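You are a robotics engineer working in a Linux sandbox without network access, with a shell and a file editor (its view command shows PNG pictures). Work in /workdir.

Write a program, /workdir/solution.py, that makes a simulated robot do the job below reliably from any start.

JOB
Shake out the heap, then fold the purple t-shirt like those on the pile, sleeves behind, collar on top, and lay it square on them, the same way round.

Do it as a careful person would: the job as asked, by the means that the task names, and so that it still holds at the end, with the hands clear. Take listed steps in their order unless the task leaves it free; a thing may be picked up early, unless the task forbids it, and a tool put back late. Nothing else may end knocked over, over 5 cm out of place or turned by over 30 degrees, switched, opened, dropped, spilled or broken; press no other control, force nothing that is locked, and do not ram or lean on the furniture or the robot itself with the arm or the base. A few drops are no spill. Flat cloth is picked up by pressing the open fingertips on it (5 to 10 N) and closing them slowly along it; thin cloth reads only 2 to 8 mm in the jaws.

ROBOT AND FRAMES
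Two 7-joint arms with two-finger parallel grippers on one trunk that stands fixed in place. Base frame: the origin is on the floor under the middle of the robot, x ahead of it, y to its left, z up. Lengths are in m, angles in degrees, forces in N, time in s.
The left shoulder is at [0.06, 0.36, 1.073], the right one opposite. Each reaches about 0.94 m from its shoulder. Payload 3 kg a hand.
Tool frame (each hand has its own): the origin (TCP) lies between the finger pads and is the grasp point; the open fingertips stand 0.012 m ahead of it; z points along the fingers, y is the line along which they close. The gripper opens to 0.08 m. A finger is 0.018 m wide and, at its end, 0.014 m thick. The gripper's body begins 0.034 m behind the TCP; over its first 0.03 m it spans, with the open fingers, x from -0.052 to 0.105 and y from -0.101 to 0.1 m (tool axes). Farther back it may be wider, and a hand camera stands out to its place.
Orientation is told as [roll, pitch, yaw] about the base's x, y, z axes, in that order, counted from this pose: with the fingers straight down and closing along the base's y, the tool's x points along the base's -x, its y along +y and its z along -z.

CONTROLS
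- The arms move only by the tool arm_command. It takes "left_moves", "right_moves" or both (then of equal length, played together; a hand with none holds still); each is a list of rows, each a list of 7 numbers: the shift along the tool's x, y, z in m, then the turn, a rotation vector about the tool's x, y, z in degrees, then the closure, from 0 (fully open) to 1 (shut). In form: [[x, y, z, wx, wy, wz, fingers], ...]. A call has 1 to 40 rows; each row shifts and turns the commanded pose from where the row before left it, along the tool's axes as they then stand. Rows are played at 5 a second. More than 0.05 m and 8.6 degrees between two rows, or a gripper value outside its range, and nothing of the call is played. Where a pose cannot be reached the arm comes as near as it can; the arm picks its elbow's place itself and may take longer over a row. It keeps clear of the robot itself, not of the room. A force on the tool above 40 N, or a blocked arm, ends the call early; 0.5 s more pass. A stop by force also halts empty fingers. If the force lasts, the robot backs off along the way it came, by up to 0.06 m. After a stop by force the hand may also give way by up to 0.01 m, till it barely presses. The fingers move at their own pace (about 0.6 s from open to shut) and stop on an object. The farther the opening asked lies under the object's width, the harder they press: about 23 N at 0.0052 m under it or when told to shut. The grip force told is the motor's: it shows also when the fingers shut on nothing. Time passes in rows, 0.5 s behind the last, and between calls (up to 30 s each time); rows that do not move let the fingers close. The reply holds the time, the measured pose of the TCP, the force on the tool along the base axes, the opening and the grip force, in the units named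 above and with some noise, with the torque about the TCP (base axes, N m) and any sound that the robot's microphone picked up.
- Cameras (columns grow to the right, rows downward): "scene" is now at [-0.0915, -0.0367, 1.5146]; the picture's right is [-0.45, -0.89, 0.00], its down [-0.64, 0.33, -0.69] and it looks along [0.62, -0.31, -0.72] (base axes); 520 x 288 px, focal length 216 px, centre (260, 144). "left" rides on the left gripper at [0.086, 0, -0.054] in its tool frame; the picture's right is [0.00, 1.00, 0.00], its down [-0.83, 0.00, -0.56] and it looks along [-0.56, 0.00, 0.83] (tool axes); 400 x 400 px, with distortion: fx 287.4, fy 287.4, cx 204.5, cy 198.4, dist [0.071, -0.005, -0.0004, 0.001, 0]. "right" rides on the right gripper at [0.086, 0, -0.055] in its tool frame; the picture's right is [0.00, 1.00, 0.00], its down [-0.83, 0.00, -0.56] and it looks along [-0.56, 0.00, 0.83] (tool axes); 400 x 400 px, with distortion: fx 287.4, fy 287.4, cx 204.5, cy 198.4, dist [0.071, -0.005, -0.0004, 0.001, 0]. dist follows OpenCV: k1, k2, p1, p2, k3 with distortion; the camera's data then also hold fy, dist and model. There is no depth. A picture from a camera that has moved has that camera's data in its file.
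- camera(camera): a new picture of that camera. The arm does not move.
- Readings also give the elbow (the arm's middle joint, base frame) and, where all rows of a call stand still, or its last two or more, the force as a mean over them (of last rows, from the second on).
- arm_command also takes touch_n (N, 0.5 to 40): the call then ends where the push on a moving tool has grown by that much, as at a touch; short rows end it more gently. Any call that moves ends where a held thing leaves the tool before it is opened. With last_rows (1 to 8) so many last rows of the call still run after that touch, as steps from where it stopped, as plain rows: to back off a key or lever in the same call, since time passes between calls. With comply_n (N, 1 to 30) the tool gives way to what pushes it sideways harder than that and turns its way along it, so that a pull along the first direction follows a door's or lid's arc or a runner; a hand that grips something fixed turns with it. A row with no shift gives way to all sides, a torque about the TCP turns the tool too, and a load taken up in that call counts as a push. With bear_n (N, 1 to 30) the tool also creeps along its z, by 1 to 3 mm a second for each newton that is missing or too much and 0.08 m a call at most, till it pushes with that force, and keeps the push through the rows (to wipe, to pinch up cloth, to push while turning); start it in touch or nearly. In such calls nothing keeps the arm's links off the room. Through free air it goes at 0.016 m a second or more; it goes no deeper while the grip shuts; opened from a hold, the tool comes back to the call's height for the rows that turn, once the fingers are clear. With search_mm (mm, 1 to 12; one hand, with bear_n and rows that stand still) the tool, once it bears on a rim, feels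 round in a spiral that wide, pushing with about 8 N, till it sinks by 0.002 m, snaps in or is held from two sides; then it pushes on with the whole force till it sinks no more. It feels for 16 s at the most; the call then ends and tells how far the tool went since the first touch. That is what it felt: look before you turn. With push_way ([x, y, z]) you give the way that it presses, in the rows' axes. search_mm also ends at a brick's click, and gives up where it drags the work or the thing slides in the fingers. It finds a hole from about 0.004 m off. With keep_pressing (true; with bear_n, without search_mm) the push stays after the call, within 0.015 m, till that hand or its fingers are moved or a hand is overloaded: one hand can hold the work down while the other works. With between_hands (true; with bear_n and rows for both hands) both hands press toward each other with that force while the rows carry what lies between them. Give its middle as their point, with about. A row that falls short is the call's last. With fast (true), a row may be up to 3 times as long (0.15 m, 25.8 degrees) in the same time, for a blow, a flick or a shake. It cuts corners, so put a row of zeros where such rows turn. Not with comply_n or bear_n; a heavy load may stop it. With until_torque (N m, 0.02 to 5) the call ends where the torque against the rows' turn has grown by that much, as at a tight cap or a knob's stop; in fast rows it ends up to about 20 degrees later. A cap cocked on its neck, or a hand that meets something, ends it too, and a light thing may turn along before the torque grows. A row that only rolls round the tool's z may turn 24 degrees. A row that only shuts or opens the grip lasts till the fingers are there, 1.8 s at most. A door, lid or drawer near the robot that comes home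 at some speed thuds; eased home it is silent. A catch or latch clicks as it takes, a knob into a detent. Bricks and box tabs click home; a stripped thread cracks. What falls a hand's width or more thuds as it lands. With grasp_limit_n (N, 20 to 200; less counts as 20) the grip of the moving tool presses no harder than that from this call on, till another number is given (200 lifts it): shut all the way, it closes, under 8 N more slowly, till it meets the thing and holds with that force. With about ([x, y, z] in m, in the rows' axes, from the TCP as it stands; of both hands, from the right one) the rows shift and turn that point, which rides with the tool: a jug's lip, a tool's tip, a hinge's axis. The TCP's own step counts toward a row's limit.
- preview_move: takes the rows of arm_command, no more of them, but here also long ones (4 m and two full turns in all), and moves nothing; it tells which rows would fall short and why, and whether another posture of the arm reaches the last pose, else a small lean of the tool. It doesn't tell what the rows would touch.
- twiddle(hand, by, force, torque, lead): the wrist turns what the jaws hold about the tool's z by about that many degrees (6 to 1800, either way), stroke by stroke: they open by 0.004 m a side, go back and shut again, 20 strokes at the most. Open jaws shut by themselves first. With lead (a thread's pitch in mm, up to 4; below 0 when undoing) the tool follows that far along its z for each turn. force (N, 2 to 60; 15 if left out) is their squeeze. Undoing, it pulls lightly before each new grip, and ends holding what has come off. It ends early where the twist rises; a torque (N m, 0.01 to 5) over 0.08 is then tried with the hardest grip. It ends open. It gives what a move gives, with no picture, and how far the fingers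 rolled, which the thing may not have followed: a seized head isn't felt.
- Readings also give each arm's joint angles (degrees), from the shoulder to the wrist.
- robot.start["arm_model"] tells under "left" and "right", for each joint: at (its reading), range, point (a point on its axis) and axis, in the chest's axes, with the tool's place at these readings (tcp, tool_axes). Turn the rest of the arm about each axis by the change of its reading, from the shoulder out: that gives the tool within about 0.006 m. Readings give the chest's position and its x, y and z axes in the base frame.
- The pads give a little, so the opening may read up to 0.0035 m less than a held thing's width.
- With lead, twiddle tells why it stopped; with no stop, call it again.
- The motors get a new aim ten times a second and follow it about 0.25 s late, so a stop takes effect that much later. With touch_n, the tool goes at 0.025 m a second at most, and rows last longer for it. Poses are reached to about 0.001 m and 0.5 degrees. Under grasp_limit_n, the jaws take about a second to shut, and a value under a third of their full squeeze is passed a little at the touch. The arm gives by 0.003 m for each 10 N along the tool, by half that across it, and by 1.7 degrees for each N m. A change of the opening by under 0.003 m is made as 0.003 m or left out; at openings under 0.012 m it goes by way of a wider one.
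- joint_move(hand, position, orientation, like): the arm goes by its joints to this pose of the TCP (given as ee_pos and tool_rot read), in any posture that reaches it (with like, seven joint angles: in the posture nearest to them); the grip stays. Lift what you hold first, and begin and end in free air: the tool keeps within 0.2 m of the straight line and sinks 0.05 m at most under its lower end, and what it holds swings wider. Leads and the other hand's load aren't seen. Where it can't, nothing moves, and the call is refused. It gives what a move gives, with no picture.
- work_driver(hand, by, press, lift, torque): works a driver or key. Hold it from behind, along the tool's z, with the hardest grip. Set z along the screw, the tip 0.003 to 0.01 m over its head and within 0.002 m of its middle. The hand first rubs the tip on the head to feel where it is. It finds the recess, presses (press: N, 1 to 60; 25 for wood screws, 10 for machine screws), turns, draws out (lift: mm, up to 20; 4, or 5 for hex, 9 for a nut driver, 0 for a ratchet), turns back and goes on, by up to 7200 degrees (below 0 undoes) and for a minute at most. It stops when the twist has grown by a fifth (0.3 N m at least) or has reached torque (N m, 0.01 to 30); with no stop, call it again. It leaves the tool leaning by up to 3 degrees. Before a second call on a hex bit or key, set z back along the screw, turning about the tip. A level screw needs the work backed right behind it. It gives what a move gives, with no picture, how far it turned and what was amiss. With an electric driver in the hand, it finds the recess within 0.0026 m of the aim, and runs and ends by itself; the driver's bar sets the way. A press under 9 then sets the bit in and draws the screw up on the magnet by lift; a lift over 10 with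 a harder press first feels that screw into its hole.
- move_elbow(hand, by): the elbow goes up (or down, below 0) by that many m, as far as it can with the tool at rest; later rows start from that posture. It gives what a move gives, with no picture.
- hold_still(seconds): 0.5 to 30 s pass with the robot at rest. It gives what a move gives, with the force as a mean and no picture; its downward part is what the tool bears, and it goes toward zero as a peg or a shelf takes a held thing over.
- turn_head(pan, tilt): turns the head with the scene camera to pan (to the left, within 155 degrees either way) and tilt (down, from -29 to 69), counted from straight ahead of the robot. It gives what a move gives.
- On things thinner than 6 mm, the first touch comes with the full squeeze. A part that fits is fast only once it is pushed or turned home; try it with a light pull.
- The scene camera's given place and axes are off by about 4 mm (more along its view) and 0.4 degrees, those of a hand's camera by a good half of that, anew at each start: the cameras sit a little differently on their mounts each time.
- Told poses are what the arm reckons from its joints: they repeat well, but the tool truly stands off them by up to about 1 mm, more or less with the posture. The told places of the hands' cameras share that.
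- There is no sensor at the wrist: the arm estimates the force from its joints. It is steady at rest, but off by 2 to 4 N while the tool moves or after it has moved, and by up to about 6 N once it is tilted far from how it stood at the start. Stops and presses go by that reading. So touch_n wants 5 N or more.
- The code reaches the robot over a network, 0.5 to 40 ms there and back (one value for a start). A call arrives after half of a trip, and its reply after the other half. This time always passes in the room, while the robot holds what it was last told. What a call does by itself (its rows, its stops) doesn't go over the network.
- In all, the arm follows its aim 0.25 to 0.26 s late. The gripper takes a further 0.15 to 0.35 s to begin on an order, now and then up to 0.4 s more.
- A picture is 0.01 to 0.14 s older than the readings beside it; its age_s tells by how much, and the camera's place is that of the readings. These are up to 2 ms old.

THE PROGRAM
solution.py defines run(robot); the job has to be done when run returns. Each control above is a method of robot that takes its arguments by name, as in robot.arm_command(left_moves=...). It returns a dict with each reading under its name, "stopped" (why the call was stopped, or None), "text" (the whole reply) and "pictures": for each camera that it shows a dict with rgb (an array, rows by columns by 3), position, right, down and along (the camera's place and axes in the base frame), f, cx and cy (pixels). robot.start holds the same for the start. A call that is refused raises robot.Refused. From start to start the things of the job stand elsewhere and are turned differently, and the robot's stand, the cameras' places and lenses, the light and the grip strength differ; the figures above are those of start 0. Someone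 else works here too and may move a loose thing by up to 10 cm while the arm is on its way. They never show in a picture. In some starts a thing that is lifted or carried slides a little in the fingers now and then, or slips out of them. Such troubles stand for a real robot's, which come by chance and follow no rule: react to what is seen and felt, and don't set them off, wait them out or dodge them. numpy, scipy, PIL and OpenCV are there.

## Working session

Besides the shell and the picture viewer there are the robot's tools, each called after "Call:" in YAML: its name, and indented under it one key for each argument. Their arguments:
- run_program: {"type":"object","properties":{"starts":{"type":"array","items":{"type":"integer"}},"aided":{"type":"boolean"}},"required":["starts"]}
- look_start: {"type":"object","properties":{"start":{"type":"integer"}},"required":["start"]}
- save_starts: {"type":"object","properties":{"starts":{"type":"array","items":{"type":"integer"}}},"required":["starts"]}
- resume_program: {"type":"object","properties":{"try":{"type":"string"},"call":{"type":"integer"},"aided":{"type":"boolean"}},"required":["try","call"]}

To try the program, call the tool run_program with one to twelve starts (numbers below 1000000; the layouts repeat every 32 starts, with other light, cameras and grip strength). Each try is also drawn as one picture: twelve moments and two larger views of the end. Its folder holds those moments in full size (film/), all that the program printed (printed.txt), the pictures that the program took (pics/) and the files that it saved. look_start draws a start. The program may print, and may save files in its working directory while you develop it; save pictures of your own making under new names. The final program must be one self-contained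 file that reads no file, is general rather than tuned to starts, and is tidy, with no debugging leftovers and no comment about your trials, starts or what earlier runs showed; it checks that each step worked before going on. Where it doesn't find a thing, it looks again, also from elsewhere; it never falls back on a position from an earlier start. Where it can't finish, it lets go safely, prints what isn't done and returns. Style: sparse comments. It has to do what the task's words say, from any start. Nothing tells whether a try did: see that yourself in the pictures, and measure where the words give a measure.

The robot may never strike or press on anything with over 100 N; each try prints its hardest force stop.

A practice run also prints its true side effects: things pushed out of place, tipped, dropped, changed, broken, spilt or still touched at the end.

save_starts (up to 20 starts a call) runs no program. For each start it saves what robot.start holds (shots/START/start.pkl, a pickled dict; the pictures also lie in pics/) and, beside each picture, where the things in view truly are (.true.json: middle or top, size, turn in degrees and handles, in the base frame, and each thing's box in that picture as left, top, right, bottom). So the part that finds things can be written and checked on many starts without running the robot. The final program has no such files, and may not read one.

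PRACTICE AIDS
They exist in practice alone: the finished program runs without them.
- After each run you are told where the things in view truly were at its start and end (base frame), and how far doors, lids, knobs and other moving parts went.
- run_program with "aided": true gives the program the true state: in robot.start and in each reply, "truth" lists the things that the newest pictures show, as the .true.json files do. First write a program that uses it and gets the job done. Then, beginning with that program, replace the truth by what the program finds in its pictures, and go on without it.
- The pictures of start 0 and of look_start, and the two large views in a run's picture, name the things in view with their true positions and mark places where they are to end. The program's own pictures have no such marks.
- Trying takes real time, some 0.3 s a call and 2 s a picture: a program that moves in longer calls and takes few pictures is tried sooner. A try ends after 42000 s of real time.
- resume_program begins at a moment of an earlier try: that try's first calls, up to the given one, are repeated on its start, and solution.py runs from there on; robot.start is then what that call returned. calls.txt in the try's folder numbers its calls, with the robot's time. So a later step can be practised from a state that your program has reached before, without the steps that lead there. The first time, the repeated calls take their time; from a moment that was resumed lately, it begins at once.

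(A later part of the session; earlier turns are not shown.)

```bash
cd /workdir && ls && wc -l dev/*.py && cat dev/base.py
```

```text
__pycache__
build.sh
cls.py
dev
ed.py
hang.py
mk.sh
mock
mock.py
mont.py
ortho0.py
pics
pinches.py
runs
shots
solution.py
start0
tools.py
  220 dev/base.py
  187 dev/base_old.py
   16 dev/col.py
   34 dev/dbg.py
   19 dev/e1.py
   59 dev/e2.py
   37 dev/e3.py
   12 dev/e4.py
  151 dev/e5.py
   31 dev/e6.py
  417 dev/job.py
  104 dev/shirt.py
  101 dev/vis.py
   15 dev/x1.py
 1403 total
import numpy as np
import cv2
from scipy import ndimage, optimize
from scipy.spatial.transform import Rotation as Rot

HANDS = ("left", "right")
OTHER = {"left": "right", "right": "left"}
SIDE = {"left": 1.0, "right": -1.0}
SHOULDER = {h: np.array([0.06, 0.36 * SIDE[h], 1.073]) for h in HANDS}
DOWN = np.diag([-1.0, 1.0, -1.0])
UP = np.array([0.0, 0.0, 1.0])
TIP = 0.012
CELL = 0.002
REACH = 0.695
PALM = np.array([(x, y, -0.034) for x, side in ((-0.052, 0.03), (0.0, 0.105), (0.105, 0.025)) for y in (-side, side)])


class Trouble(Exception):
    pass


def unit(v):
    v = np.asarray(v, float)
    return v / (np.linalg.norm(v) + 1e-12)


def at(xy, z):
    return np.array([xy[0], xy[1], z], float)


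def way(degrees):
    return np.array([np.cos(np.radians(degrees)), np.sin(np.radians(degrees))])


def bearing(v):
    return float(np.degrees(np.arctan2(v[1], v[0])))


def wrap(degrees):
    return (degrees + 180.0) % 360.0 - 180.0


def rpy(roll=0, pitch=0, yaw=0):
    return Rot.from_euler("xyz", [roll, pitch, yaw], degrees=True).as_matrix() @ DOWN


def aim(heading, tilt=0.0, roll=0.0):
    """Fingers raised by tilt from straight down toward heading, then rolled about themselves."""
    return Rot.from_euler("zyz", [roll, -tilt, heading], degrees=True).as_matrix() @ DOWN


def azimuth(hand, p):
    return bearing(np.asarray(p)[:2] - SHOULDER[hand][:2])


def stretch(hand, p, R):
    """Distance from the shoulder to the wrist for this pose of the tool."""
    v = np.asarray(p) - 0.207 * R[:, 2] - SHOULDER[hand]
    along = v @ R[:, 2]
    return np.hypot(along, np.linalg.norm(v - along * R[:, 2]) - 0.088)


def lean(hand, p, R):
    """R, leant outward from the shoulder as little as brings p within reach."""
    axis = at(way(azimuth(hand, p) - 90), 0)
    options = Rot.from_rotvec(np.radians(np.arange(0, 100, 3))[:, None] * axis).as_matrix() @ R
    return min(options, key=lambda S: max(stretch(hand, p, S), REACH))


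def wrist_turn(hand, p, heading):
    """How far this heading turns the last joint from the middle of its range."""
    return wrap(heading - azimuth(hand, p) + 45 * SIDE[hand])


def to_angles(hand, p, R):
    """The swing of the fingers from straight down (two numbers) and their heading, unwrapped for the wrist."""
    swing = unit(np.cross(-UP, R[:, 2])) * np.degrees(np.arccos(np.clip(-R[2, 2], -1, 1)))
    heading = bearing(-Rot.from_rotvec(-swing, degrees=True).apply(R[:, 0]))
    return at(swing, wrist_turn(hand, p, heading) + azimuth(hand, p) - 45 * SIDE[hand])


def from_angles(angles):
    return Rot.from_rotvec(at(angles, 0), degrees=True).as_matrix() @ aim(angles[2])


class Frame:
    """Level axes: the first runs along heading, the second to the right of it."""

    def __init__(self, origin, heading):
        self.origin, self.heading = np.asarray(origin, float)[:2], heading
        self.axes = np.array([way(heading), way(heading - 90)])

    def place(self, points):
        return self.origin + np.asarray(points, float) @ self.axes

    def local(self, points):
        return (np.asarray(points, float)[..., :2] - self.origin) @ self.axes.T


def project(pic, points):
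    d = np.asarray(points, float) - pic["position"]
    z = np.maximum(d @ pic["along"], 1e-3)
    x, y = d @ pic["right"] / z, d @ pic["down"] / z
    if "dist" in pic:
        k1, k2, p1, p2, _ = pic["dist"]
        r = np.minimum(x * x + y * y, 3.0)
        k = 1 + k1 * r + k2 * r * r
        x, y = x * k + 2 * p1 * x * y + p2 * (r + 2 * x * x), y * k + p1 * (r + 2 * y * y) + 2 * p2 * x * y
    return np.stack([pic["cx"] + pic["f"] * x, pic["cy"] + pic.get("fy", pic["f"]) * y], -1)


def rays(pic, pixels):
    uv = np.asarray(pixels, float).reshape(-1, 1, 2)
    K = np.array([[pic["f"], 0, pic["cx"]], [0, pic.get("fy", pic["f"]), pic["cy"]], [0, 0, 1]])
    n = cv2.undistortPoints(uv, K, np.asarray(pic.get("dist", np.zeros(5)), float)).reshape(-1, 2)
    d = n[:, :1] * pic["right"] + n[:, 1:] * pic["down"] + pic["along"]
    return d / np.linalg.norm(d, axis=1, keepdims=True)


def on_plane(pic, pixels, point, normal=UP):
    d = rays(pic, pixels)
    return pic["position"] + d * (np.dot(point - pic["position"], normal) / (d @ normal))[:, None]


def purple(rgb):
    r, g, b = np.moveaxis(cv2.GaussianBlur(rgb, (3, 3), 0).astype(np.float32) + 4, -1, 0)
    return (b > 1.13 * g) & (r > 0.98 * g) & (r < 1.15 * b)


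def largest(mask):
    labels, n = ndimage.label(mask)
    if n == 0:
        return mask
    return labels == 1 + np.argmax(np.bincount(labels.ravel())[1:])


def pixels(mask):
    return np.argwhere(mask)[:, ::-1].astype(float)


class Arms:
    def __init__(self, robot):
        self.robot = robot
        self.state = dict(robot.start)
        self.closure = {h: 1.0 if self.width(h) < 0.025 else 1 - self.width(h) / 0.08 for h in HANDS}

    def note(self, reply):
        self.state.update(reply)
        return reply

    def pos(self, hand):
        return np.array(self.state[hand + "_ee_pos"], float)

    def rot(self, hand):
        return rpy(*self.state[hand + "_tool_rot"])

    def width(self, hand):
        return self.state[hand + "_width"]

    def force(self, hand):
        return np.array(self.state[hand + "_contact_force"], float)

    def look(self, camera):
        pic = dict(self.note(self.robot.camera(camera=camera))["pictures"][camera])
        if camera in HANDS:
            pic["fingers"] = finger_corners(self.pos(camera), self.rot(camera), self.width(camera))
        return pic

    def play(self, tracks, **options):
        """Plays a list of (position, rotation, closure) for each hand, five a second, and checks the arrival."""
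        rows = {}
        for hand, track in tracks.items():
            p, R = self.pos(hand), self.rot(hand)
            rows[hand] = []
            for q, S, closure in track:
                turn = Rot.from_matrix(R.T @ S).as_rotvec(degrees=True)
                rows[hand].append([*map(float, R.T @ (q - p)), *map(float, turn), float(np.clip(closure, 0, 1))])
                if np.linalg.norm(q - p) > 0.049 or np.linalg.norm(turn) > 8.5:
                    options["fast"] = True
                p, R = q, S
                self.closure[hand] = closure
        for i in range(0, len(next(iter(rows.values()))), 40):
            reply = self.note(self.robot.arm_command(**{h + "_moves": r[i:i + 40] for h, r in rows.items()}, **options))
            if "touch_n" in options:
                return reply
            if reply["stopped"]:
                raise Trouble(reply["stopped"])
            for hand, track in tracks.items():
                miss = self.pos(hand) - track[:i + 40][-1][0]
                if np.linalg.norm(miss) > (0.05 if "bear_n" in options else 0.025):
                    raise Trouble(f"the {hand} hand fell short")
        return reply

    def path(self, *legs, **options):
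        """Each leg gives (position, rotation, closure) for its hands; what is left out stays."""
        hands = [h for h in HANDS if any(h in leg for leg in legs)]
        now = {h: (self.pos(h), self.rot(h), self.closure[h]) for h in hands}
        tracks = {h: [] for h in hands}
        for leg in legs:
            count, ends = leg.get("rows", 1), {}
            for h in hands:
                goal = [old if new is None else new for old, new in zip(now[h], [*leg.get(h, ()), None, None, None])]
                ends[h] = [np.r_[p, to_angles(h, p, R), c] for p, R, c in (now[h], goal)]
                change = ends[h][1] - ends[h][0]
                count = max(count, 5 * np.linalg.norm(change[:3]) / leg.get("speed", 0.4),
                            5 * np.linalg.norm(change[3:6]) / leg.get("spin", 75.0))
            share = np.linspace(0, 1, int(np.ceil(count)) + 1)[1:]
            eased = share - leg.get("ease", 0.6) * np.sin(2 * np.pi * share) / (2 * np.pi)
            for h, (first, last) in ends.items():
                tracks[h] += [(v[:3], from_angles(v[3:6]), v[6]) for v in first + eased[:, None] * (last - first)]
                now[h] = tracks[h][-1]
        return self.play(tracks, **options)

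    def move(self, **leg):
        return self.path(leg)

    def grip(self, hands, closures, **options):
        """Steps the fingers through the closures; the tool rocks a little so that no row waits for them."""
        return self.play({h: [(self.pos(h) + 0.001 * self.rot(h)[:, 0] * ((i + 1) % 2), self.rot(h), c)
                              for i, c in enumerate(closures)] for h in hands}, **options)
```

```bash
cd /workdir && cat dev/vis.py dev/shirt.py
```

```text
class Sheet:
    """A picture redrawn on a plane: cell (row, column) lies at origin + (row * rows + column * columns) * CELL."""

    def __init__(self, pic, origin, rows, columns, size):
        self.origin, self.axes = np.asarray(origin, float), np.array([rows, columns], float)
        cells = np.moveaxis(np.indices([int(s / CELL) for s in size]), 0, -1)
        self.uv = project(pic, self.place(cells)).astype(np.float32)
        self.rgb = self.draw(pic["rgb"])
        self.seen = self.draw(clear_view(pic).astype(np.uint8) * 255) > 250

    def draw(self, image):
        return cv2.remap(image, self.uv[..., 0], self.uv[..., 1], cv2.INTER_LINEAR)

    def place(self, cells):
        return self.origin + np.asarray(cells) * CELL @ self.axes

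    def cell(self, points):
        points = np.asarray(points, float)
        n = points.shape[-1]
        return (points - self.origin[:n]) @ self.axes[:, :n].T / CELL

    def points(self, mask):
        return self.place(np.argwhere(mask))

    def outline(self, mask):
        contours = cv2.findContours(mask.astype(np.uint8), cv2.RETR_EXTERNAL, cv2.CHAIN_APPROX_NONE)[0]
        return self.place(max(contours, key=len)[:, 0, ::-1])

    def sample(self, image, points):
        return ndimage.map_coordinates(image.astype(np.float32), np.moveaxis(self.cell(points), -1, 0), order=1, mode="nearest")


def clear_view(pic):
    seen = np.ones(pic["rgb"].shape[:2], np.uint8)
    seen[:3], seen[-3:], seen[:, :3], seen[:, -3:] = 0, 0, 0, 0
    for corners in pic.get("fingers", ()):
        cv2.fillConvexPoly(seen, cv2.convexHull(project(pic, corners).astype(np.int32)), 0)
    return seen > 0


def finger_corners(p, R, width):
    shape = np.array([(x, y, z) for x in (-0.012, 0.012) for z, ys in ((0.015, (-0.003, 0.017)), (-0.036, (0.003, 0.04)))
                      for y in ys]) + [0, width / 2, 0]
    return [p + (shape * [1, s, 1]) @ R.T for s in (1, -1)]


def from_above(pic, z):
    return Sheet(pic, [1.15, 0.45, z], [-1, 0, 0], [0, -1, 0], (0.9, 1.6))


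def fit_box(points):
    """Middle, heading of the long side (away from the robot) and (length, width) of the tightest rectangle."""
    middle, size, angle = cv2.minAreaRect((np.asarray(points)[:, :2] * 1000).astype(np.float32))
    if size[0] < size[1]:
        size, angle = size[::-1], angle + 90
    return np.array(middle) / 1000, (angle + 90) % 180 - 90, np.array(size) / 1000


def find_table(pic, z):
    """Front left corner of the table and the heading of its left edge."""
    sheet = from_above(pic, z)
    tone = cv2.GaussianBlur(np.log(sheet.rgb.astype(np.float32) + 20), (0, 0), 1.5)
    step = np.hypot(*np.gradient(tone, axis=(0, 1))).max(-1)
    plain = ndimage.binary_erosion(sheet.seen & (step < 0.036), iterations=8)
    labels, count = ndimage.label(plain)
    ahead = sheet.place(np.moveaxis(np.indices(plain.shape), 0, -1))
    inner = labels[plain & (ahead[..., 0] > 0.52) & (ahead[..., 1] < 0.1) & ~purple(sheet.rgb)]
    if len(inner) < 1000:
        return None
    top = labels == np.argmax(np.bincount(inner))
    border = top & ~ndimage.binary_erosion(top) & ndimage.binary_erosion(sheet.seen, iterations=14)
    normals = np.stack(np.gradient(ndimage.gaussian_filter(top.astype(np.float32), 3)), -1)[border]
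    rim = sheet.points(border)[:, :2]
    best = None
    for heading in np.arange(-15, 15.1, 0.25):
        votes, corner = [], np.zeros(2)
        for outward in (way(heading + 180), way(heading + 90)):
            facing = normals @ outward > 0.9 * np.linalg.norm(normals, axis=1)
            counts, edges = np.histogram(rim[facing] @ outward, np.arange(-1, 1, CELL))
            counts = ndimage.gaussian_filter1d(counts.astype(float), 1.0)
            votes.append(counts.max())
            corner += outward * (edges[np.argmax(counts)] + 11 * CELL)
        if best is None or sum(votes) > sum(best[0]):
            best = votes, corner, heading
    return best[1:] if min(best[0]) > 10 else None


def find_pile(pic, z):
    """Middle, heading and (length, width) of the pile's top shirt."""
    sheet = from_above(pic, z)
    r, g, b = np.moveaxis(np.log(cv2.GaussianBlur(sheet.rgb, (0, 0), 1.0).astype(np.float32) + 8), -1, 0)
    yellow = g - b
    wood = np.percentile(yellow[sheet.seen & ~purple(sheet.rgb)], 35)
    mask = sheet.seen & (yellow > wood + 0.36) & (r - g < 0.5 * yellow) & (r > g - 0.1) & (g > np.median(g[sheet.seen]) - 0.4)
    mask = largest(ndimage.binary_opening(ndimage.binary_fill_holes(mask), iterations=3))
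    if mask.sum() * CELL ** 2 < 0.04:
        return None
    middle, heading, size = fit_box(sheet.outline(mask))
    return Frame(middle, heading), size


# The flat shirt, as (across from its middle line, up from its hem).
HEM, CUFF, NECK = np.array([0.24, 0.0]), np.array([0.352, 0.54]), np.array([0.08, 0.7])
HALF = np.array([HEM, (0.24, 0.425), (0.282, 0.402), CUFF, NECK, (0.04, 0.682)])
PATTERN = np.vstack([HALF, HALF[::-1] * [-1, 1]])
RIM = np.vstack([np.linspace(p, q, int(np.linalg.norm(q - p) / 0.02), endpoint=False)
                 for p, q in zip(PATTERN, np.roll(PATTERN, -1, 0))])
CORNERS = [(c * [s, 1], unit(inward) * [s, 1]) for c, inward in ((HEM, (-1, 1)), (CUFF, (-1, 0))) for s in (1, -1)]


def upright(pic, a, b):
    """The picture on the upright plane through a and b; columns run from a toward b."""
    along = unit(at(b - a, 0))
    return Sheet(pic, (a + b) / 2 - 0.55 * along, -UP, along, (0.9, 1.1))


def cloth(sheet):
    mask = largest(ndimage.binary_opening(purple(sheet.rgb) & sheet.seen, iterations=2))
    if mask.sum() * CELL ** 2 < 0.003:
        raise Trouble("the shirt is not in view")
    return mask


def best_corner(sheet, merit):
    """The point of the shirt's outline, and the way inward there, that merit(points, inward, sharpness) likes best."""
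    mask = ndimage.binary_fill_holes(cloth(sheet))
    points = sheet.outline(mask)[:, :2]
    points = points[sheet.sample(ndimage.binary_erosion(sheet.seen, iterations=6), points) > 0.5]
    if not len(points):
        raise Trouble("no edge of the shirt is in view")
    soft = cv2.GaussianBlur(mask.astype(np.float32), (0, 0), 0.016 / CELL)
    inward = np.stack([sheet.sample(g, points) for g in np.gradient(soft)], -1) @ sheet.axes[:, :2]
    inward /= np.linalg.norm(inward, axis=1, keepdims=True) + 1e-9
    best = np.argmax(merit(points, inward, 2 - 4 * sheet.sample(soft, points)))
    return points[best], inward[best]


def drape(a, b, points):
    """Pattern points as (along, signed depth) when the shirt hangs from a and b; what lies beyond a hand curls in."""
    along, depth = Frame((a + b) / 2, bearing(b - a)).local(points).T
    beyond = np.maximum(abs(along) - np.linalg.norm(b - a) / 2, 0)
    return np.stack([along - beyond * np.sign(along), np.copysign(np.hypot(depth, 0.7 * beyond), depth)], -1)


def find_hold(mask, span):
    """The pattern points whose drape is most like the hanging outline, and the share that agrees."""
    seen = cv2.resize(mask.astype(np.float32), (110, 90), interpolation=cv2.INTER_AREA) > 0.5
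    ends = RIM[(RIM[:, 1] > 0.49) | (np.linalg.norm(abs(RIM) - HEM, axis=1) < 0.045)]
    gaps = np.linalg.norm(ends[:, None] - ends, axis=2) - span
    best = (ends[0], ends[1], 0.0)
    for i, j in np.argwhere((gaps > -0.03) & (gaps < 0.06) & (ends[:, :1] >= 0)):
        both = np.zeros((184, 110), np.uint8)
        cv2.fillPoly(both, [np.round(drape(ends[i], ends[j], RIM) * [96, 98] + [54.5, 91.5]).astype(np.int32)], 1)
        shape = (both[93:183] | both[90:0:-1]) > 0
        share = np.count_nonzero(shape & seen) / np.count_nonzero(shape | seen)
        if share > best[2]:
            best = (ends[i], ends[j], share)
    return best


class Hang:
    """What the outline tells of a shirt that hangs taut between the hands."""

    def __init__(self, mask, span):
        self.mask, self.span = ndimage.binary_fill_holes(mask), span
        self.a, self.b, self.share = find_hold(self.mask, min(span, 0.78))
        self.points = np.argwhere(self.mask)[:, ::-1] * CELL - [0.55, 0]

    def corner(self, hand, sideways, onward=0.0):
        outward = unit([sideways, 1])
        along, depth = self.points[np.argmax(self.points @ outward)]
        return hand, along, depth, sideways, onward

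    def next_hold(self):
        """The hand to move, where its corner hangs and points, and how far right of it to pinch the edge."""
        hem_left, hem_right, across = self.a[1] < 0.1, self.b[1] < 0.1, self.b[0] < -0.17
        if self.share < 0.7:
            return self.corner(max(HANDS, key=lambda h: np.sum(-SIDE[h] * self.points[:, 0] > self.span / 2 - 0.1)), 0)
        if hem_left and hem_right:
            return self.corner("right", -0.2, -0.08)
        if hem_left and across:
            return self.corner("right", -0.7, 0.22)
        if hem_left:
            return self.corner("right", 0)
        if hem_right:
            return self.corner("right", 0.4 if self.span > 0.65 else 0)
        return self.corner("left", -0.8)


def fit_pattern(sheet, mask, guess, rim):
    """The frame near guess that puts these pattern points on the outline, and each one's distance outside it."""
    outside = (ndimage.distance_transform_edt(~mask) - ndimage.distance_transform_edt(mask)) * CELL

    def frame(v):
        return Frame(guess.origin + v[:2], guess.heading + 100 * v[2])

    def misses(v):
        return sheet.sample(outside, frame(v).place(rim))

    fits = [optimize.least_squares(misses, v, loss="cauchy", f_scale=0.005, diff_step=None, max_nfev=30)
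            for v in ([0, 0, 0], [0.04, 0, 0], [0, 0.04, 0], [0, -0.04, 0])]
    best = min(fits, key=lambda fit: fit.cost)
    return frame(best.x), best.fun
```

```bash
cd /workdir && cat dev/job.py
```

```text
class Job(Arms):
    def spot(self, depth, across, height):
        return at(self.table.place([depth, across]), self.top + height)

    def pose(self, hand, p, heading, tilt=0.0):
        R = lean(hand, p, aim(heading, tilt))
        return at(p, max(p[2], self.top + 0.015 - (PALM @ R[2]).min())), R

    def rest(self, hand):
        return self.spot(0.02, 0.3 - 0.38 * SIDE[hand], 0.3), aim(-50 * SIDE[hand]), 0.0

    def pair(self, depth, across, height, span, tilt=25):
        return {h: self.pose(h, self.spot(depth, across - SIDE[h] * span / 2, height), self.table.heading - 60 * SIDE[h], tilt)
                for h in HANDS}

    def view(self, *hands, height=0.004):
        """The table as these hands' cameras show it, each place taken from the nearest that sees it."""
        sheets = [from_above(self.look(h), self.top + height) for h in hands]
        sheet = sheets[0]
        places = sheet.place(np.moveaxis(np.indices(sheet.seen.shape), 0, -1))
        far = [np.linalg.norm(places - self.pos(h), axis=-1) + 9 * ~s.seen for h, s in zip(hands, sheets)]
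        sheet.rgb = np.choose(np.argmin(far, 0)[..., None], [s.rgb for s in sheets])
        sheet.seen = (np.min(far, 0) < 9) & (self.table.local(places)[..., 0] < 0.57)
        return sheet

    def overview(self, left=0.12, right=0.52):
        self.move(**{h: (self.spot(0.1, across, 0.38), aim(self.table.heading, -15), 0.0) for h, across in zip(HANDS, (left, right))})
        return self.view(*HANDS)

    def survey(self):
        self.top = 0.745
        self.move(left=([0.45, 0.04, 1.2], aim(0, -15)), right=([0.58, -0.64, 1.2], aim(0, -15)))
        left, right = self.look("left"), self.look("right")
        self.table = Frame(*find_table(left, self.top))
        self.move(left=(self.spot(0.08, 0.1, 0.04), aim(0)))
        self.path(dict(left=(self.spot(0.08, 0.1, -0.01),), speed=0.012, ease=0), touch_n=5)
        self.top = self.pos("left")[2] - TIP - 0.0007 + 0.0003 * self.force("left")[2]
        self.table = Frame(*find_table(left, self.top))
        self.home, self.size = find_pile(right, self.top + 0.036)
        self.note(self.robot.turn_head(pan=-12, tilt=28))
        self.move(left=(self.pos("left") + UP * 0.12,))
        dbg("survey", self.top, self.table, self.home, self.size)  #D

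    def stance(self, hand, point, heading, freedom=30):
        """The rotation for a pinch: closing across heading as nearly as reach allows, both fingertips level."""
        p = at(point, self.top + TIP)

        def cost(option):
            flip, turn, tilt = option
            return (2000 * max(stretch(hand, p, aim(heading + flip + turn, tilt)) - REACH, 0) + abs(turn) / 3 + abs(tilt) / 4
                    + flip / 12 + 3 * max(abs(wrist_turn(hand, p, heading + flip + turn)) - 138, 0))

        flip, turn, tilt = min(((f, t, s) for f in (0, 180) for t in range(-freedom, freedom + 1, 15)
                                for s in range(-36, 19, 6)), key=cost)
        return aim(heading + flip + turn, tilt)

    def pinch(self, goals, opening=0.055):
        """Presses the open fingertips down and closes them along the cloth; goals gives each hand (point, rotation)."""
        closure = 1 - opening / 0.08
        low = {h: at(p, self.top + 0.009 * abs(R[2, 0])) - TIP * R[:, 2] for h, (p, R) in goals.items()}
        self.path({h: (low[h] + UP * 0.07, R, closure) for h, (_, R) in goals.items()},
                  {h: (low[h] + UP * 0.006,) for h in goals} | {"speed": 0.12})
        try:
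            self.grip(goals, [closure, closure, *np.arange(closure, 0.85, 0.09), 1, 1, 1], bear_n=6)
        except Trouble:
            self.path({h: (self.pos(h) + UP * 0.003,) for h in goals})
        self.squeeze(*goals)

    def squeeze(self, *hands):
        if min(self.state[h + "_grip_force"] for h in hands) < 14:
            self.grip(hands, [1] * 6)
        for h in hands: self.look(h)  #D
        self.check(*hands)

    def check(self, *hands):
        for hand in hands:
            if self.width(hand) < 0.001:
                raise Trouble(f"the {hand} hand holds nothing")

    def release(self, *hands, rise=0.08):
        self.path({h: (self.pos(h) + UP * 0.002, None, 0.5) for h in hands},
                  {h: (self.pos(h) + UP * 0.01,) for h in hands} | {"rows": 3, "ease": 0},
                  {h: (self.pos(h) + UP * rise,) for h in hands} | {"speed": 0.2})

    def shake(self, place):
        """Lifts the shirt in the right hand, shakes it and tells how far it hangs down."""
        top = at(place, self.top + 0.85)
        jolts = [dict(right=(top - UP * dip,), speed=0.6, ease=0) for dip in (0.11, 0, 0.11, 0)]
        self.path(dict(right=(at(self.pos("right"), max(self.pos("right")[2], self.top + 0.13)),), ease=0.2),
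                  dict(right=self.pose("right", top, azimuth("right", top), 40), left=self.rest("left")), *jolts, dict(rows=2))
        self.check("right")
        sheet = upright(self.look("scene"), top + [0, 0.1, 0], top - [0, 0.1, 0])
        return top[2] - sheet.points(cloth(sheet))[:, 2].min()

    def take_tail(self, hand):
        """Shakes the shirt, trails its lowest end on the table and pinches that."""
        start, end = self.table.place([[0.15, 0.08], [0.15, 0.5]])
        length = self.shake(start)
        dbg("length", length)  #D
        toward = bearing(end - start)
        watch = {hand: (at(start + 0.05 * way(toward), self.top + 0.24), aim(toward if hand == "left" else 0, -8), 0.0)}
        trail = dict(right=self.pose("right", at(end, self.top + max(length - 0.19, 0.15)), azimuth("right", end), 20), speed=0.25)
        self.path(dict(right=self.pose("right", at(start, self.top + length + 0.05), azimuth("right", start), 30)), watch | trail)
        if hand == "right":
            self.path(dict(right=(at(end, self.top + 0.2), aim(0))), dict(right=(at(end, self.top + 0.21), None, 0.0), rows=4), watch)
        tip, inward = best_corner(self.view(hand), lambda p, inward, sharp: 0.04 * sharp - p @ way(toward))
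        heading = toward + np.clip(wrap(bearing(inward) - toward), -45, 45)
        self.pinch({hand: (tip + 0.02 * inward, self.stance(hand, tip, heading, 45))})

    def pick_up(self):
        """Takes the heap by its top, or a shirt that lies flatter by a corner."""
        sheet = self.overview()
        mask = ndimage.binary_fill_holes(cloth(sheet))
        middle = sheet.place(np.unravel_index(np.argmax(ndimage.distance_transform_edt(mask)), mask.shape))[:2]
        if mask.sum() * CELL ** 2 < 0.08:
            self.path(dict(left=self.rest("left"), right=self.pose("right", at(middle, self.top + 0.16), 0) + (0.0,)),
                      dict(right=(at(middle, self.top + 0.042),), speed=0.2))
            self.grip(["right"], [0.4, 1, 1, 1, 1, 1])
            if self.width("right") > 0.001:
                return
            sheet = self.overview()

        def merit(p, inward, sharp):
            depth, across = self.table.local(p).T
            handy = (np.linalg.norm(p - SHOULDER["right"][:2], axis=1) < 0.78) & (depth > 0.02) & (across > 0.1)
            clear = (abs(self.home.local(p)) > self.size / 2 + 0.06).any(1)
            return np.linalg.norm(p - middle, axis=1) + 0.04 * sharp + handy + clear

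        tip, inward = best_corner(sheet, merit)
        self.move(left=self.rest("left"))
        self.pinch({"right": (tip + 0.035 * inward, self.stance("right", tip, bearing(inward)))}, opening=0.07)

    def spread(self, span, widest):
        """Holds the shirt up, draws it taut, shakes it and tells where on the pattern it is held."""
        low = min(self.pos(h)[2] for h in HANDS)
        jolts = [self.pair(0.1, 0.3, height, span) | {"speed": 0.6, "ease": 0} for height in (0.64, 0.74)]
        self.path({h: (self.pos(h) + UP * 0.12,) for h in HANDS if self.pos(h)[2] < low + 0.05} | {"ease": 0.2},
                  self.pair(0.1, 0.3, 0.74, span), *jolts, {"rows": 2})
        while True:
            self.check(*HANDS)
            sheet = upright(self.look("scene"), self.pos("left"), self.pos("right"))
            mask = cloth(sheet)
            sag = np.argmax(mask[:, 265:285].any(1)) * CELL
            pull = (self.force("left") - self.force("right"))[:2] @ self.table.axes[1] / 2
            dbg("spread", span, sag, pull)  #D
            if sag < 0.014 or pull > 3.0 or span > widest - 0.005:
                break
            span = min(span + np.clip(0.7 * sag, 0.015, 0.04), widest)
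            self.path(self.pair(0.1, 0.3, 0.74, span) | {"speed": 0.15, "rows": 3})
        hang = Hang(mask, span)
        dbg("hold", hang.a, hang.b, hang.share, hang.printed, hang.next_hold())  #D
        return hang

    def regrasp(self, hand, along, depth, inward):
        """Trails the shirt onto the table and moves one hand over to a corner that hangs free."""
        span = np.linalg.norm(self.pos("left") - self.pos("right"))
        expected = inward @ self.table.axes
        across = np.clip(0.3 - 0.08 * SIDE[hand] - along, max(span / 2 - 0.14, 0.18), 0.72 - span / 2)
        self.path(self.pair(-0.03, max(across, 0.28), depth + 0.1, span),
                  self.pair(-0.03, max(across, 0.28), depth - 0.03, span) | {"speed": 0.25},
                  self.pair(0.34, across, max(depth - 0.2, 0.1), span, 10) | {"speed": 0.25})
        self.look("scene")  #D
        self.release(hand, rise=0.04)
        goal = self.table.place([0.06, across + along])
        heading = azimuth(hand, goal)
        self.move(**{hand: self.pose(hand, at(goal - 0.05 * way(heading), self.top + 0.24), heading, -12) + (0.0,)})
        tip, inward = best_corner(self.view(hand), lambda p, inward, sharp:
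                                  0.06 * sharp + 0.06 * inward @ expected - np.linalg.norm(p - goal, axis=1) / 2 - 0.4 * p[:, 0])
        dbg("regrasp", hand, goal, tip, self.table.local(tip))  #D
        point = tip + 0.02 * inward
        point += self.table.axes[0] * max(0.015 - self.table.local(point)[0], 0)
        self.pinch({hand: (point, self.stance(hand, point, np.clip(bearing(inward), -45, 45), 45))})
        return np.hypot(depth, along - SIDE[hand] * span / 2) - 0.025

    def open_out(self):
        """Ends with the shirt hanging flat by one side, its hem in the left hand."""
        if not 0.001 < self.width("right") < 0.025:
            self.pick_up()
        self.take_tail("right")
        self.take_tail("left")
        span = min(np.linalg.norm(self.pos("left") - self.pos("right")) + 0.04, 0.75)
        hang = self.spread(span, 0.8)
        for _ in range(4):
            step = hang.next_hold()
            if step is None:
                return hang.a, hang.b, hang.printed
            span = self.regrasp(*step)
            hang = self.spread(span - 0.03, min(span + 0.06, 0.8))
        raise Trouble("the shirt did not open out")

    def flap(self, shirt, held, line, outward, upward, height=0.0, **pace):
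        """A leg with the held points outward of the fold line and above it, in shares of their distance from it."""
        return {h: self.pose(h, at(shirt.place([line + outward * (u - line), v]), self.top + height + upward * abs(u - line)),
                             shirt.heading - 20 * SIDE[h]) for h, (u, v) in held.items()} | pace

    def fold_over(self, shirt, held, line):
        self.path(self.flap(shirt, held, line, 0.0, 0.9, 0.005, speed=0.2, ease=0.2),
                  self.flap(shirt, held, line, -0.6, 0.5, 0.015, speed=0.15, ease=0),
                  self.flap(shirt, held, line, -0.97, 0.0, 0.025, speed=0.12, ease=0.3))
        self.look("scene")  #D

    def lay_out(self, a, b, fold):
        """Draws the shirt over the table's front edge until it lies flat, and folds the held side in if asked."""
        shirt = Frame(self.table.place([HEM[0] + 0.03, 0.035]), self.table.heading + 5)
        span = np.linalg.norm(self.pos("left") - self.pos("right"))
        along = unit(abs(b) - HEM)
        held = {"left": HEM + [-0.015, 0.015]}
        held["right"] = held["left"] + span * along
        line = self.size[1] / 2

        def level(back, height, **pace):
            return {h: self.pose(h, at(shirt.place(p - back * along[::-1] * [1, -1]), self.top + height), shirt.heading - 50 * SIDE[h], 10)
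                    for h, p in held.items()} | pace

        self.path(level(0.64, 0.72, speed=0.2), level(0.64, 0.5, speed=0.3))
        self.look("scene")  #D
        self.path(level(0.2, 0.34, speed=0.22))
        self.look("scene")  #D
        self.path(self.flap(shirt, held, line, 0.3, 0.7, 0.04, speed=0.22))
        self.look("scene")  #D
        if fold:
            self.fold_over(shirt, held, line)
        else:
            self.path(self.flap(shirt, held, line, 0.0, 0.2, 0.05, speed=0.25))
        self.release(*HANDS)
        return shirt

    def near_side(self, guess):
        """Looks at the laid shirt: its frame, the points to take its near side by, and whether it lies well."""
        sheet = self.overview()
        mask = ndimage.binary_fill_holes(cloth(sheet))
        line = self.size[1] / 2
        body = RIM[(RIM[:, 0] < 0.09) & (RIM[:, 0] > -HEM[0] - 0.01) & (abs(RIM[:, 1] - 0.42) > 0.05)]
        shirt, misses = fit_pattern(sheet, mask, guess, body)
        outline = shirt.local(sheet.outline(mask))
        crease = [outline[abs(outline[:, 1] - v) < 0.02, 0].max(initial=0) for v in np.arange(0.05, 0.65, 0.05)]
        held = {}
        for hand, corner, inward in (("left", HEM * [-1, 1], unit([1, 1])), ("right", CUFF * [-1, 1], unit([1, -0.3]))):
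            inner = shirt.local(sheet.points(ndimage.binary_erosion(mask, iterations=9)))
            inner = inner[(self.table.local(shirt.place(inner)) > [0.02, 0.025]).all(1)]
            held[hand] = inner[np.argmin((inner - corner) @ inward + 0.3 * np.linalg.norm(inner - corner, axis=1))]
        dbg("flat", guess, shirt, np.mean(abs(misses) < 0.012), crease, held)  #D
        return shirt, held, np.mean(abs(misses) < 0.015) > 0.7 and np.abs(np.array(crease) - line).max() < 0.03

    def make_strip(self):
        """Ends with the shirt face down, both sides and sleeves folded onto its back."""
        a, b, printed = self.open_out()
        for _ in range(4):
            shirt, held, good = self.near_side(self.lay_out(a, b, not printed))
            self.pinch({h: (shirt.place(held[h]), self.stance(h, shirt.place(held[h]), shirt.heading + turn, 0))
                        for h, turn in (("left", 50), ("right", 0))}, opening=0.045)
            good = True  #D
            if good and not printed:
                break
            span = np.linalg.norm(held["left"] - held["right"]) - 0.02
            a, b, printed = self.spread(span, span)
            a, b = abs(held["left"]) - [-0.015, 0.02], abs(held["right"]) + [0.02, 0.005]
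        else:
            raise Trouble("the shirt would not lie flat")
        line = -self.size[1] / 2
        held["left"] += [0.01, 0]
        pull = max(self.table.local(shirt.place([line, 0]))[0] - 0.025, 0)
        shirt = Frame(shirt.place([-pull, 0]), shirt.heading)
        self.path({h: (self.pos(h) + UP * 0.045,) for h in HANDS} | {"speed": 0.12}, self.flap(shirt, held, line, 0.85, 0.0, 0.07, speed=0.12))
        self.look("scene")  #D
        self.fold_over(shirt, held, line)
        self.release(*HANDS)
        return shirt

    def end_corners(self, sheet, shirt, end):
        """Points just inside the near and the far corner at the hem's end (-1) or the collar's (1)."""
        inner = shirt.local(sheet.points(ndimage.distance_transform_edt(ndimage.binary_fill_holes(cloth(sheet))) * CELL > 0.018))
        return {h: inner[np.argmax(inner @ [-SIDE[h], end])] for h in HANDS}

    def fold_across(self, shirt):
        """Draws the strip to the left by its hem and lays the hem on the shoulders."""
        sheet = self.overview()
        hem, shoulders = self.end_corners(sheet, shirt, -1), self.end_corners(sheet, shirt, 1)
        dbg("strip", hem, shoulders)  #D
        headings = {"left": shirt.heading + 50, "right": shirt.heading + 45}
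        self.pinch({h: (shirt.place(hem[h]), self.stance(h, shirt.place(hem[h]), headings[h], 15)) for h in HANDS})
        headings = {"left": shirt.heading, "right": to_angles("right", self.pos("right"), self.rot("right"))[2]}
        length = np.mean([shoulders[h][1] - hem[h][1] for h in HANDS])
        end = shirt.local([0.6, -0.17])[1]

        def leg(back, height, **pace):
            return {h: self.pose(h, at(shirt.place([hem[h][0], end - back * length]), self.top + 0.03 + height * length), headings[h])
                    for h in HANDS} | pace

        self.path({h: (self.pos(h) + UP * 0.06,) for h in HANDS} | {"speed": 0.12, "ease": 0.2}, leg(0.56, 0.58, speed=0.18))
        self.check(*HANDS)
        self.look("scene")  #D
        self.path(leg(0.5, 0.44, speed=0.2, ease=0.2), leg(0.22, 0.24, speed=0.2, ease=0), leg(0, 0, speed=0.15, ease=0.3))
        self.look("scene")  #D
        self.release(*HANDS)

    def find_pile(self, near):
        self.move(right=(at(near.origin - [0.08, 0], self.top + 0.42), aim(0, -18), 0.0))
        found = find_pile(self.look("right"), self.top + 0.036)
        if found is None:
            raise Trouble("the pile is not in view")
        dbg("pile", *found)  #D
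        return found[0]

    def push(self, pile, goal):
        """One push on a side of the pile, along an arc toward goal; tells where it should then lie."""
        turn = wrap(goal.heading - pile.heading)
        shift = Frame(pile.origin, pile.heading + turn / 2).local(goal.origin)
        sides = [(0, 1), (1, 1), (1, -1)]
        axis, sign = max(sides, key=lambda s: shift[s[0]] * s[1] * (1 + s[0]))
        run = abs(shift[axis])
        shift[1 - axis] = np.clip(shift[1 - axis], -0.25 * run, 0.25 * run)
        turn = np.clip(turn, -250 * run, 250 * run)
        contact = np.zeros(2)
        contact[axis] = -sign * (self.size[axis] / 2 + 0.016)
        contact[1 - axis] = np.clip(sign * (1 - 2 * axis) * 0.02 * np.radians(turn) / run - abs(contact[axis]) * shift[1 - axis] / run,
                                    0.075 - self.size[1 - axis] / 2, self.size[1 - axis] / 2 - 0.075)
        normal = sign * np.eye(2)[axis]

        def along(share):
            return Frame(Frame(pile.origin, pile.heading + share * turn / 2).place(share * shift), pile.heading + share * turn)

        def leg(share, gap, height, **pace):
            frame = along(share)
            heading = frame.heading + (90 if axis else 0)
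            return {"right": (at(frame.place(contact - gap * normal), self.top + TIP + height), aim(heading), 0.0)} | pace

        if stretch("right", *leg(0, 0.025, 0.01)["right"][:2]) > REACH + 0.01:
            return self.draw_closer(pile)
        self.path(leg(0, 0.025, 0.08), leg(0, 0.025, 0.008, speed=0.12), leg(0, 0, 0.008, speed=0.06, ease=0),
                  *[leg(share, 0, 0.008, speed=0.12, ease=0) for share in (0.25, 0.5, 0.75, 1)],
                  leg(1, 0.025, 0.008, speed=0.1), leg(1, 0.03, 0.1))
        return along(1)

    def draw_closer(self, pile):
        p = at(pile.origin, self.top + 0.04 + TIP)
        step = -0.07 * at(way(azimuth("right", p) - 25), 0)
        self.path({"right": (p + UP * 0.05, aim(azimuth("right", p), 12), 0.0)}, {"right": (p + UP * 0.004,), "speed": 0.1})
        self.path({"right": (p,), "rows": 4}, {"right": (p + step,), "speed": 0.08}, bear_n=6)
        self.move(right=(self.pos("right") + UP * 0.06,))
        return Frame(pile.origin + step[:2], pile.heading)

    def lay_legs(self, pile, span, length):
        """Hand places that lay the hanging packet on the pile, fold first."""
        end = self.size[0] / 2 - 0.045
        return [{h: at(pile.place([end - back, -SIDE[h] * span / 2]), self.top + 0.065 + height) for h in HANDS}
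                for back, height in ((length + 0.03, length + 0.01), (0.45 * length, 0.5 * length), (0, 0))]

    def handy_place(self, packet):
        """Where the pile is in reach of both hands, safely on the table and clear of the packet."""
        def cost(pile):
            first, _, last = [leg["left"] for leg in self.lay_legs(pile, 0.24, 0.3)]
            reach = max(np.linalg.norm(p - SHOULDER["left"]) for p in (first, last))
            return reach + 0.0005 * pile.heading + 0.01 * max(-66 - azimuth("left", first), 0)

        options = []
        for heading in range(15, 50, 5):
            for depth in np.arange(0.12, 0.22, 0.02):
                places = (Frame(self.table.place([depth, across]), heading) for across in np.arange(0.4, 1.2, 0.01))
                options.append(next(p for p in places if (abs(p.local(packet)) > self.size / 2 + 0.025).any(1).all()))
        dbg("handy", min(map(cost, options)), min(options, key=cost))  #D
        return min(options, key=cost)

    def stack(self, shirt):
        self.move(left=(self.spot(0.1, self.table.local([0.6, 0.0])[1], 0.38), aim(0, -15), 0.0), right=self.rest("right"))
        sheet = self.view("left", height=0.01)
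        goal = self.handy_place(sheet.outline(cloth(sheet)))
        pile = self.home = self.find_pile(self.home)
        for _ in range(6):
            if np.linalg.norm(pile.origin - goal.origin) < 0.02:
                break
            pile = self.find_pile(self.push(pile, goal))
        sheet = self.view("left", height=0.01)
        corners = self.end_corners(sheet, shirt, 1)
        dbg("packet", corners, self.end_corners(sheet, shirt, -1))  #D
        span, length = np.linalg.norm(corners["left"] - corners["right"]) - 0.01, 0.3
        self.move(left=(at(shirt.place(corners["left"]), self.top + 0.12), aim(-45, 15)))
        self.pinch({"left": (shirt.place(corners["left"]), aim(shirt.heading + 20, 0)),
                    "right": (shirt.place(corners["right"]), aim(shirt.heading + 135, 0))})
        turns = {"left": -70, "right": 45}
        lifted = {h: self.pose(h, at(shirt.place(corners[h] - [0, 0.06]), self.top + length + 0.08), shirt.heading + 90 + turns[h]) for h in HANDS}
        legs = [{h: self.pose(h, leg[h], pile.heading + turns[h]) for h in HANDS} for leg in self.lay_legs(pile, span, length)]
        self.path(lifted | {"speed": 0.2}, legs[0] | {"speed": 0.2})
        self.check(*HANDS)
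        self.look("scene")  #D
        self.path(legs[1] | {"speed": 0.15, "ease": 0.2}, legs[2] | {"speed": 0.12, "ease": 0.3})
        self.look("scene")  #D
        self.release(*HANDS)
        self.move(left=self.rest("left"), right=(at(pile.origin - [0.05, 0], self.top + 0.42), aim(0, -18), 0.0))
        self.look("right")
        for _ in range(3):
            if np.linalg.norm(pile.origin - self.home.origin) < 0.02:
                break
            pile = self.push(pile, self.home)
        self.move(right=(at(pile.origin - [0.08, 0], self.top + 0.42), aim(0, -18), 0.0))
        self.look("right")


def run(robot):
    job = Job(robot)
    job.survey()
    try:
        for attempt in range(2):
            try:
                shirt = job.make_strip()
                break
            except Trouble as trouble:
                print("again:", trouble)
                if attempt or job.state["time"] > 60: raise
                job.release(*HANDS)
        job.fold_across(shirt)
        job.stack(shirt)
    except Trouble as trouble:
        print("not done:", trouble)
        job.look("scene")
```

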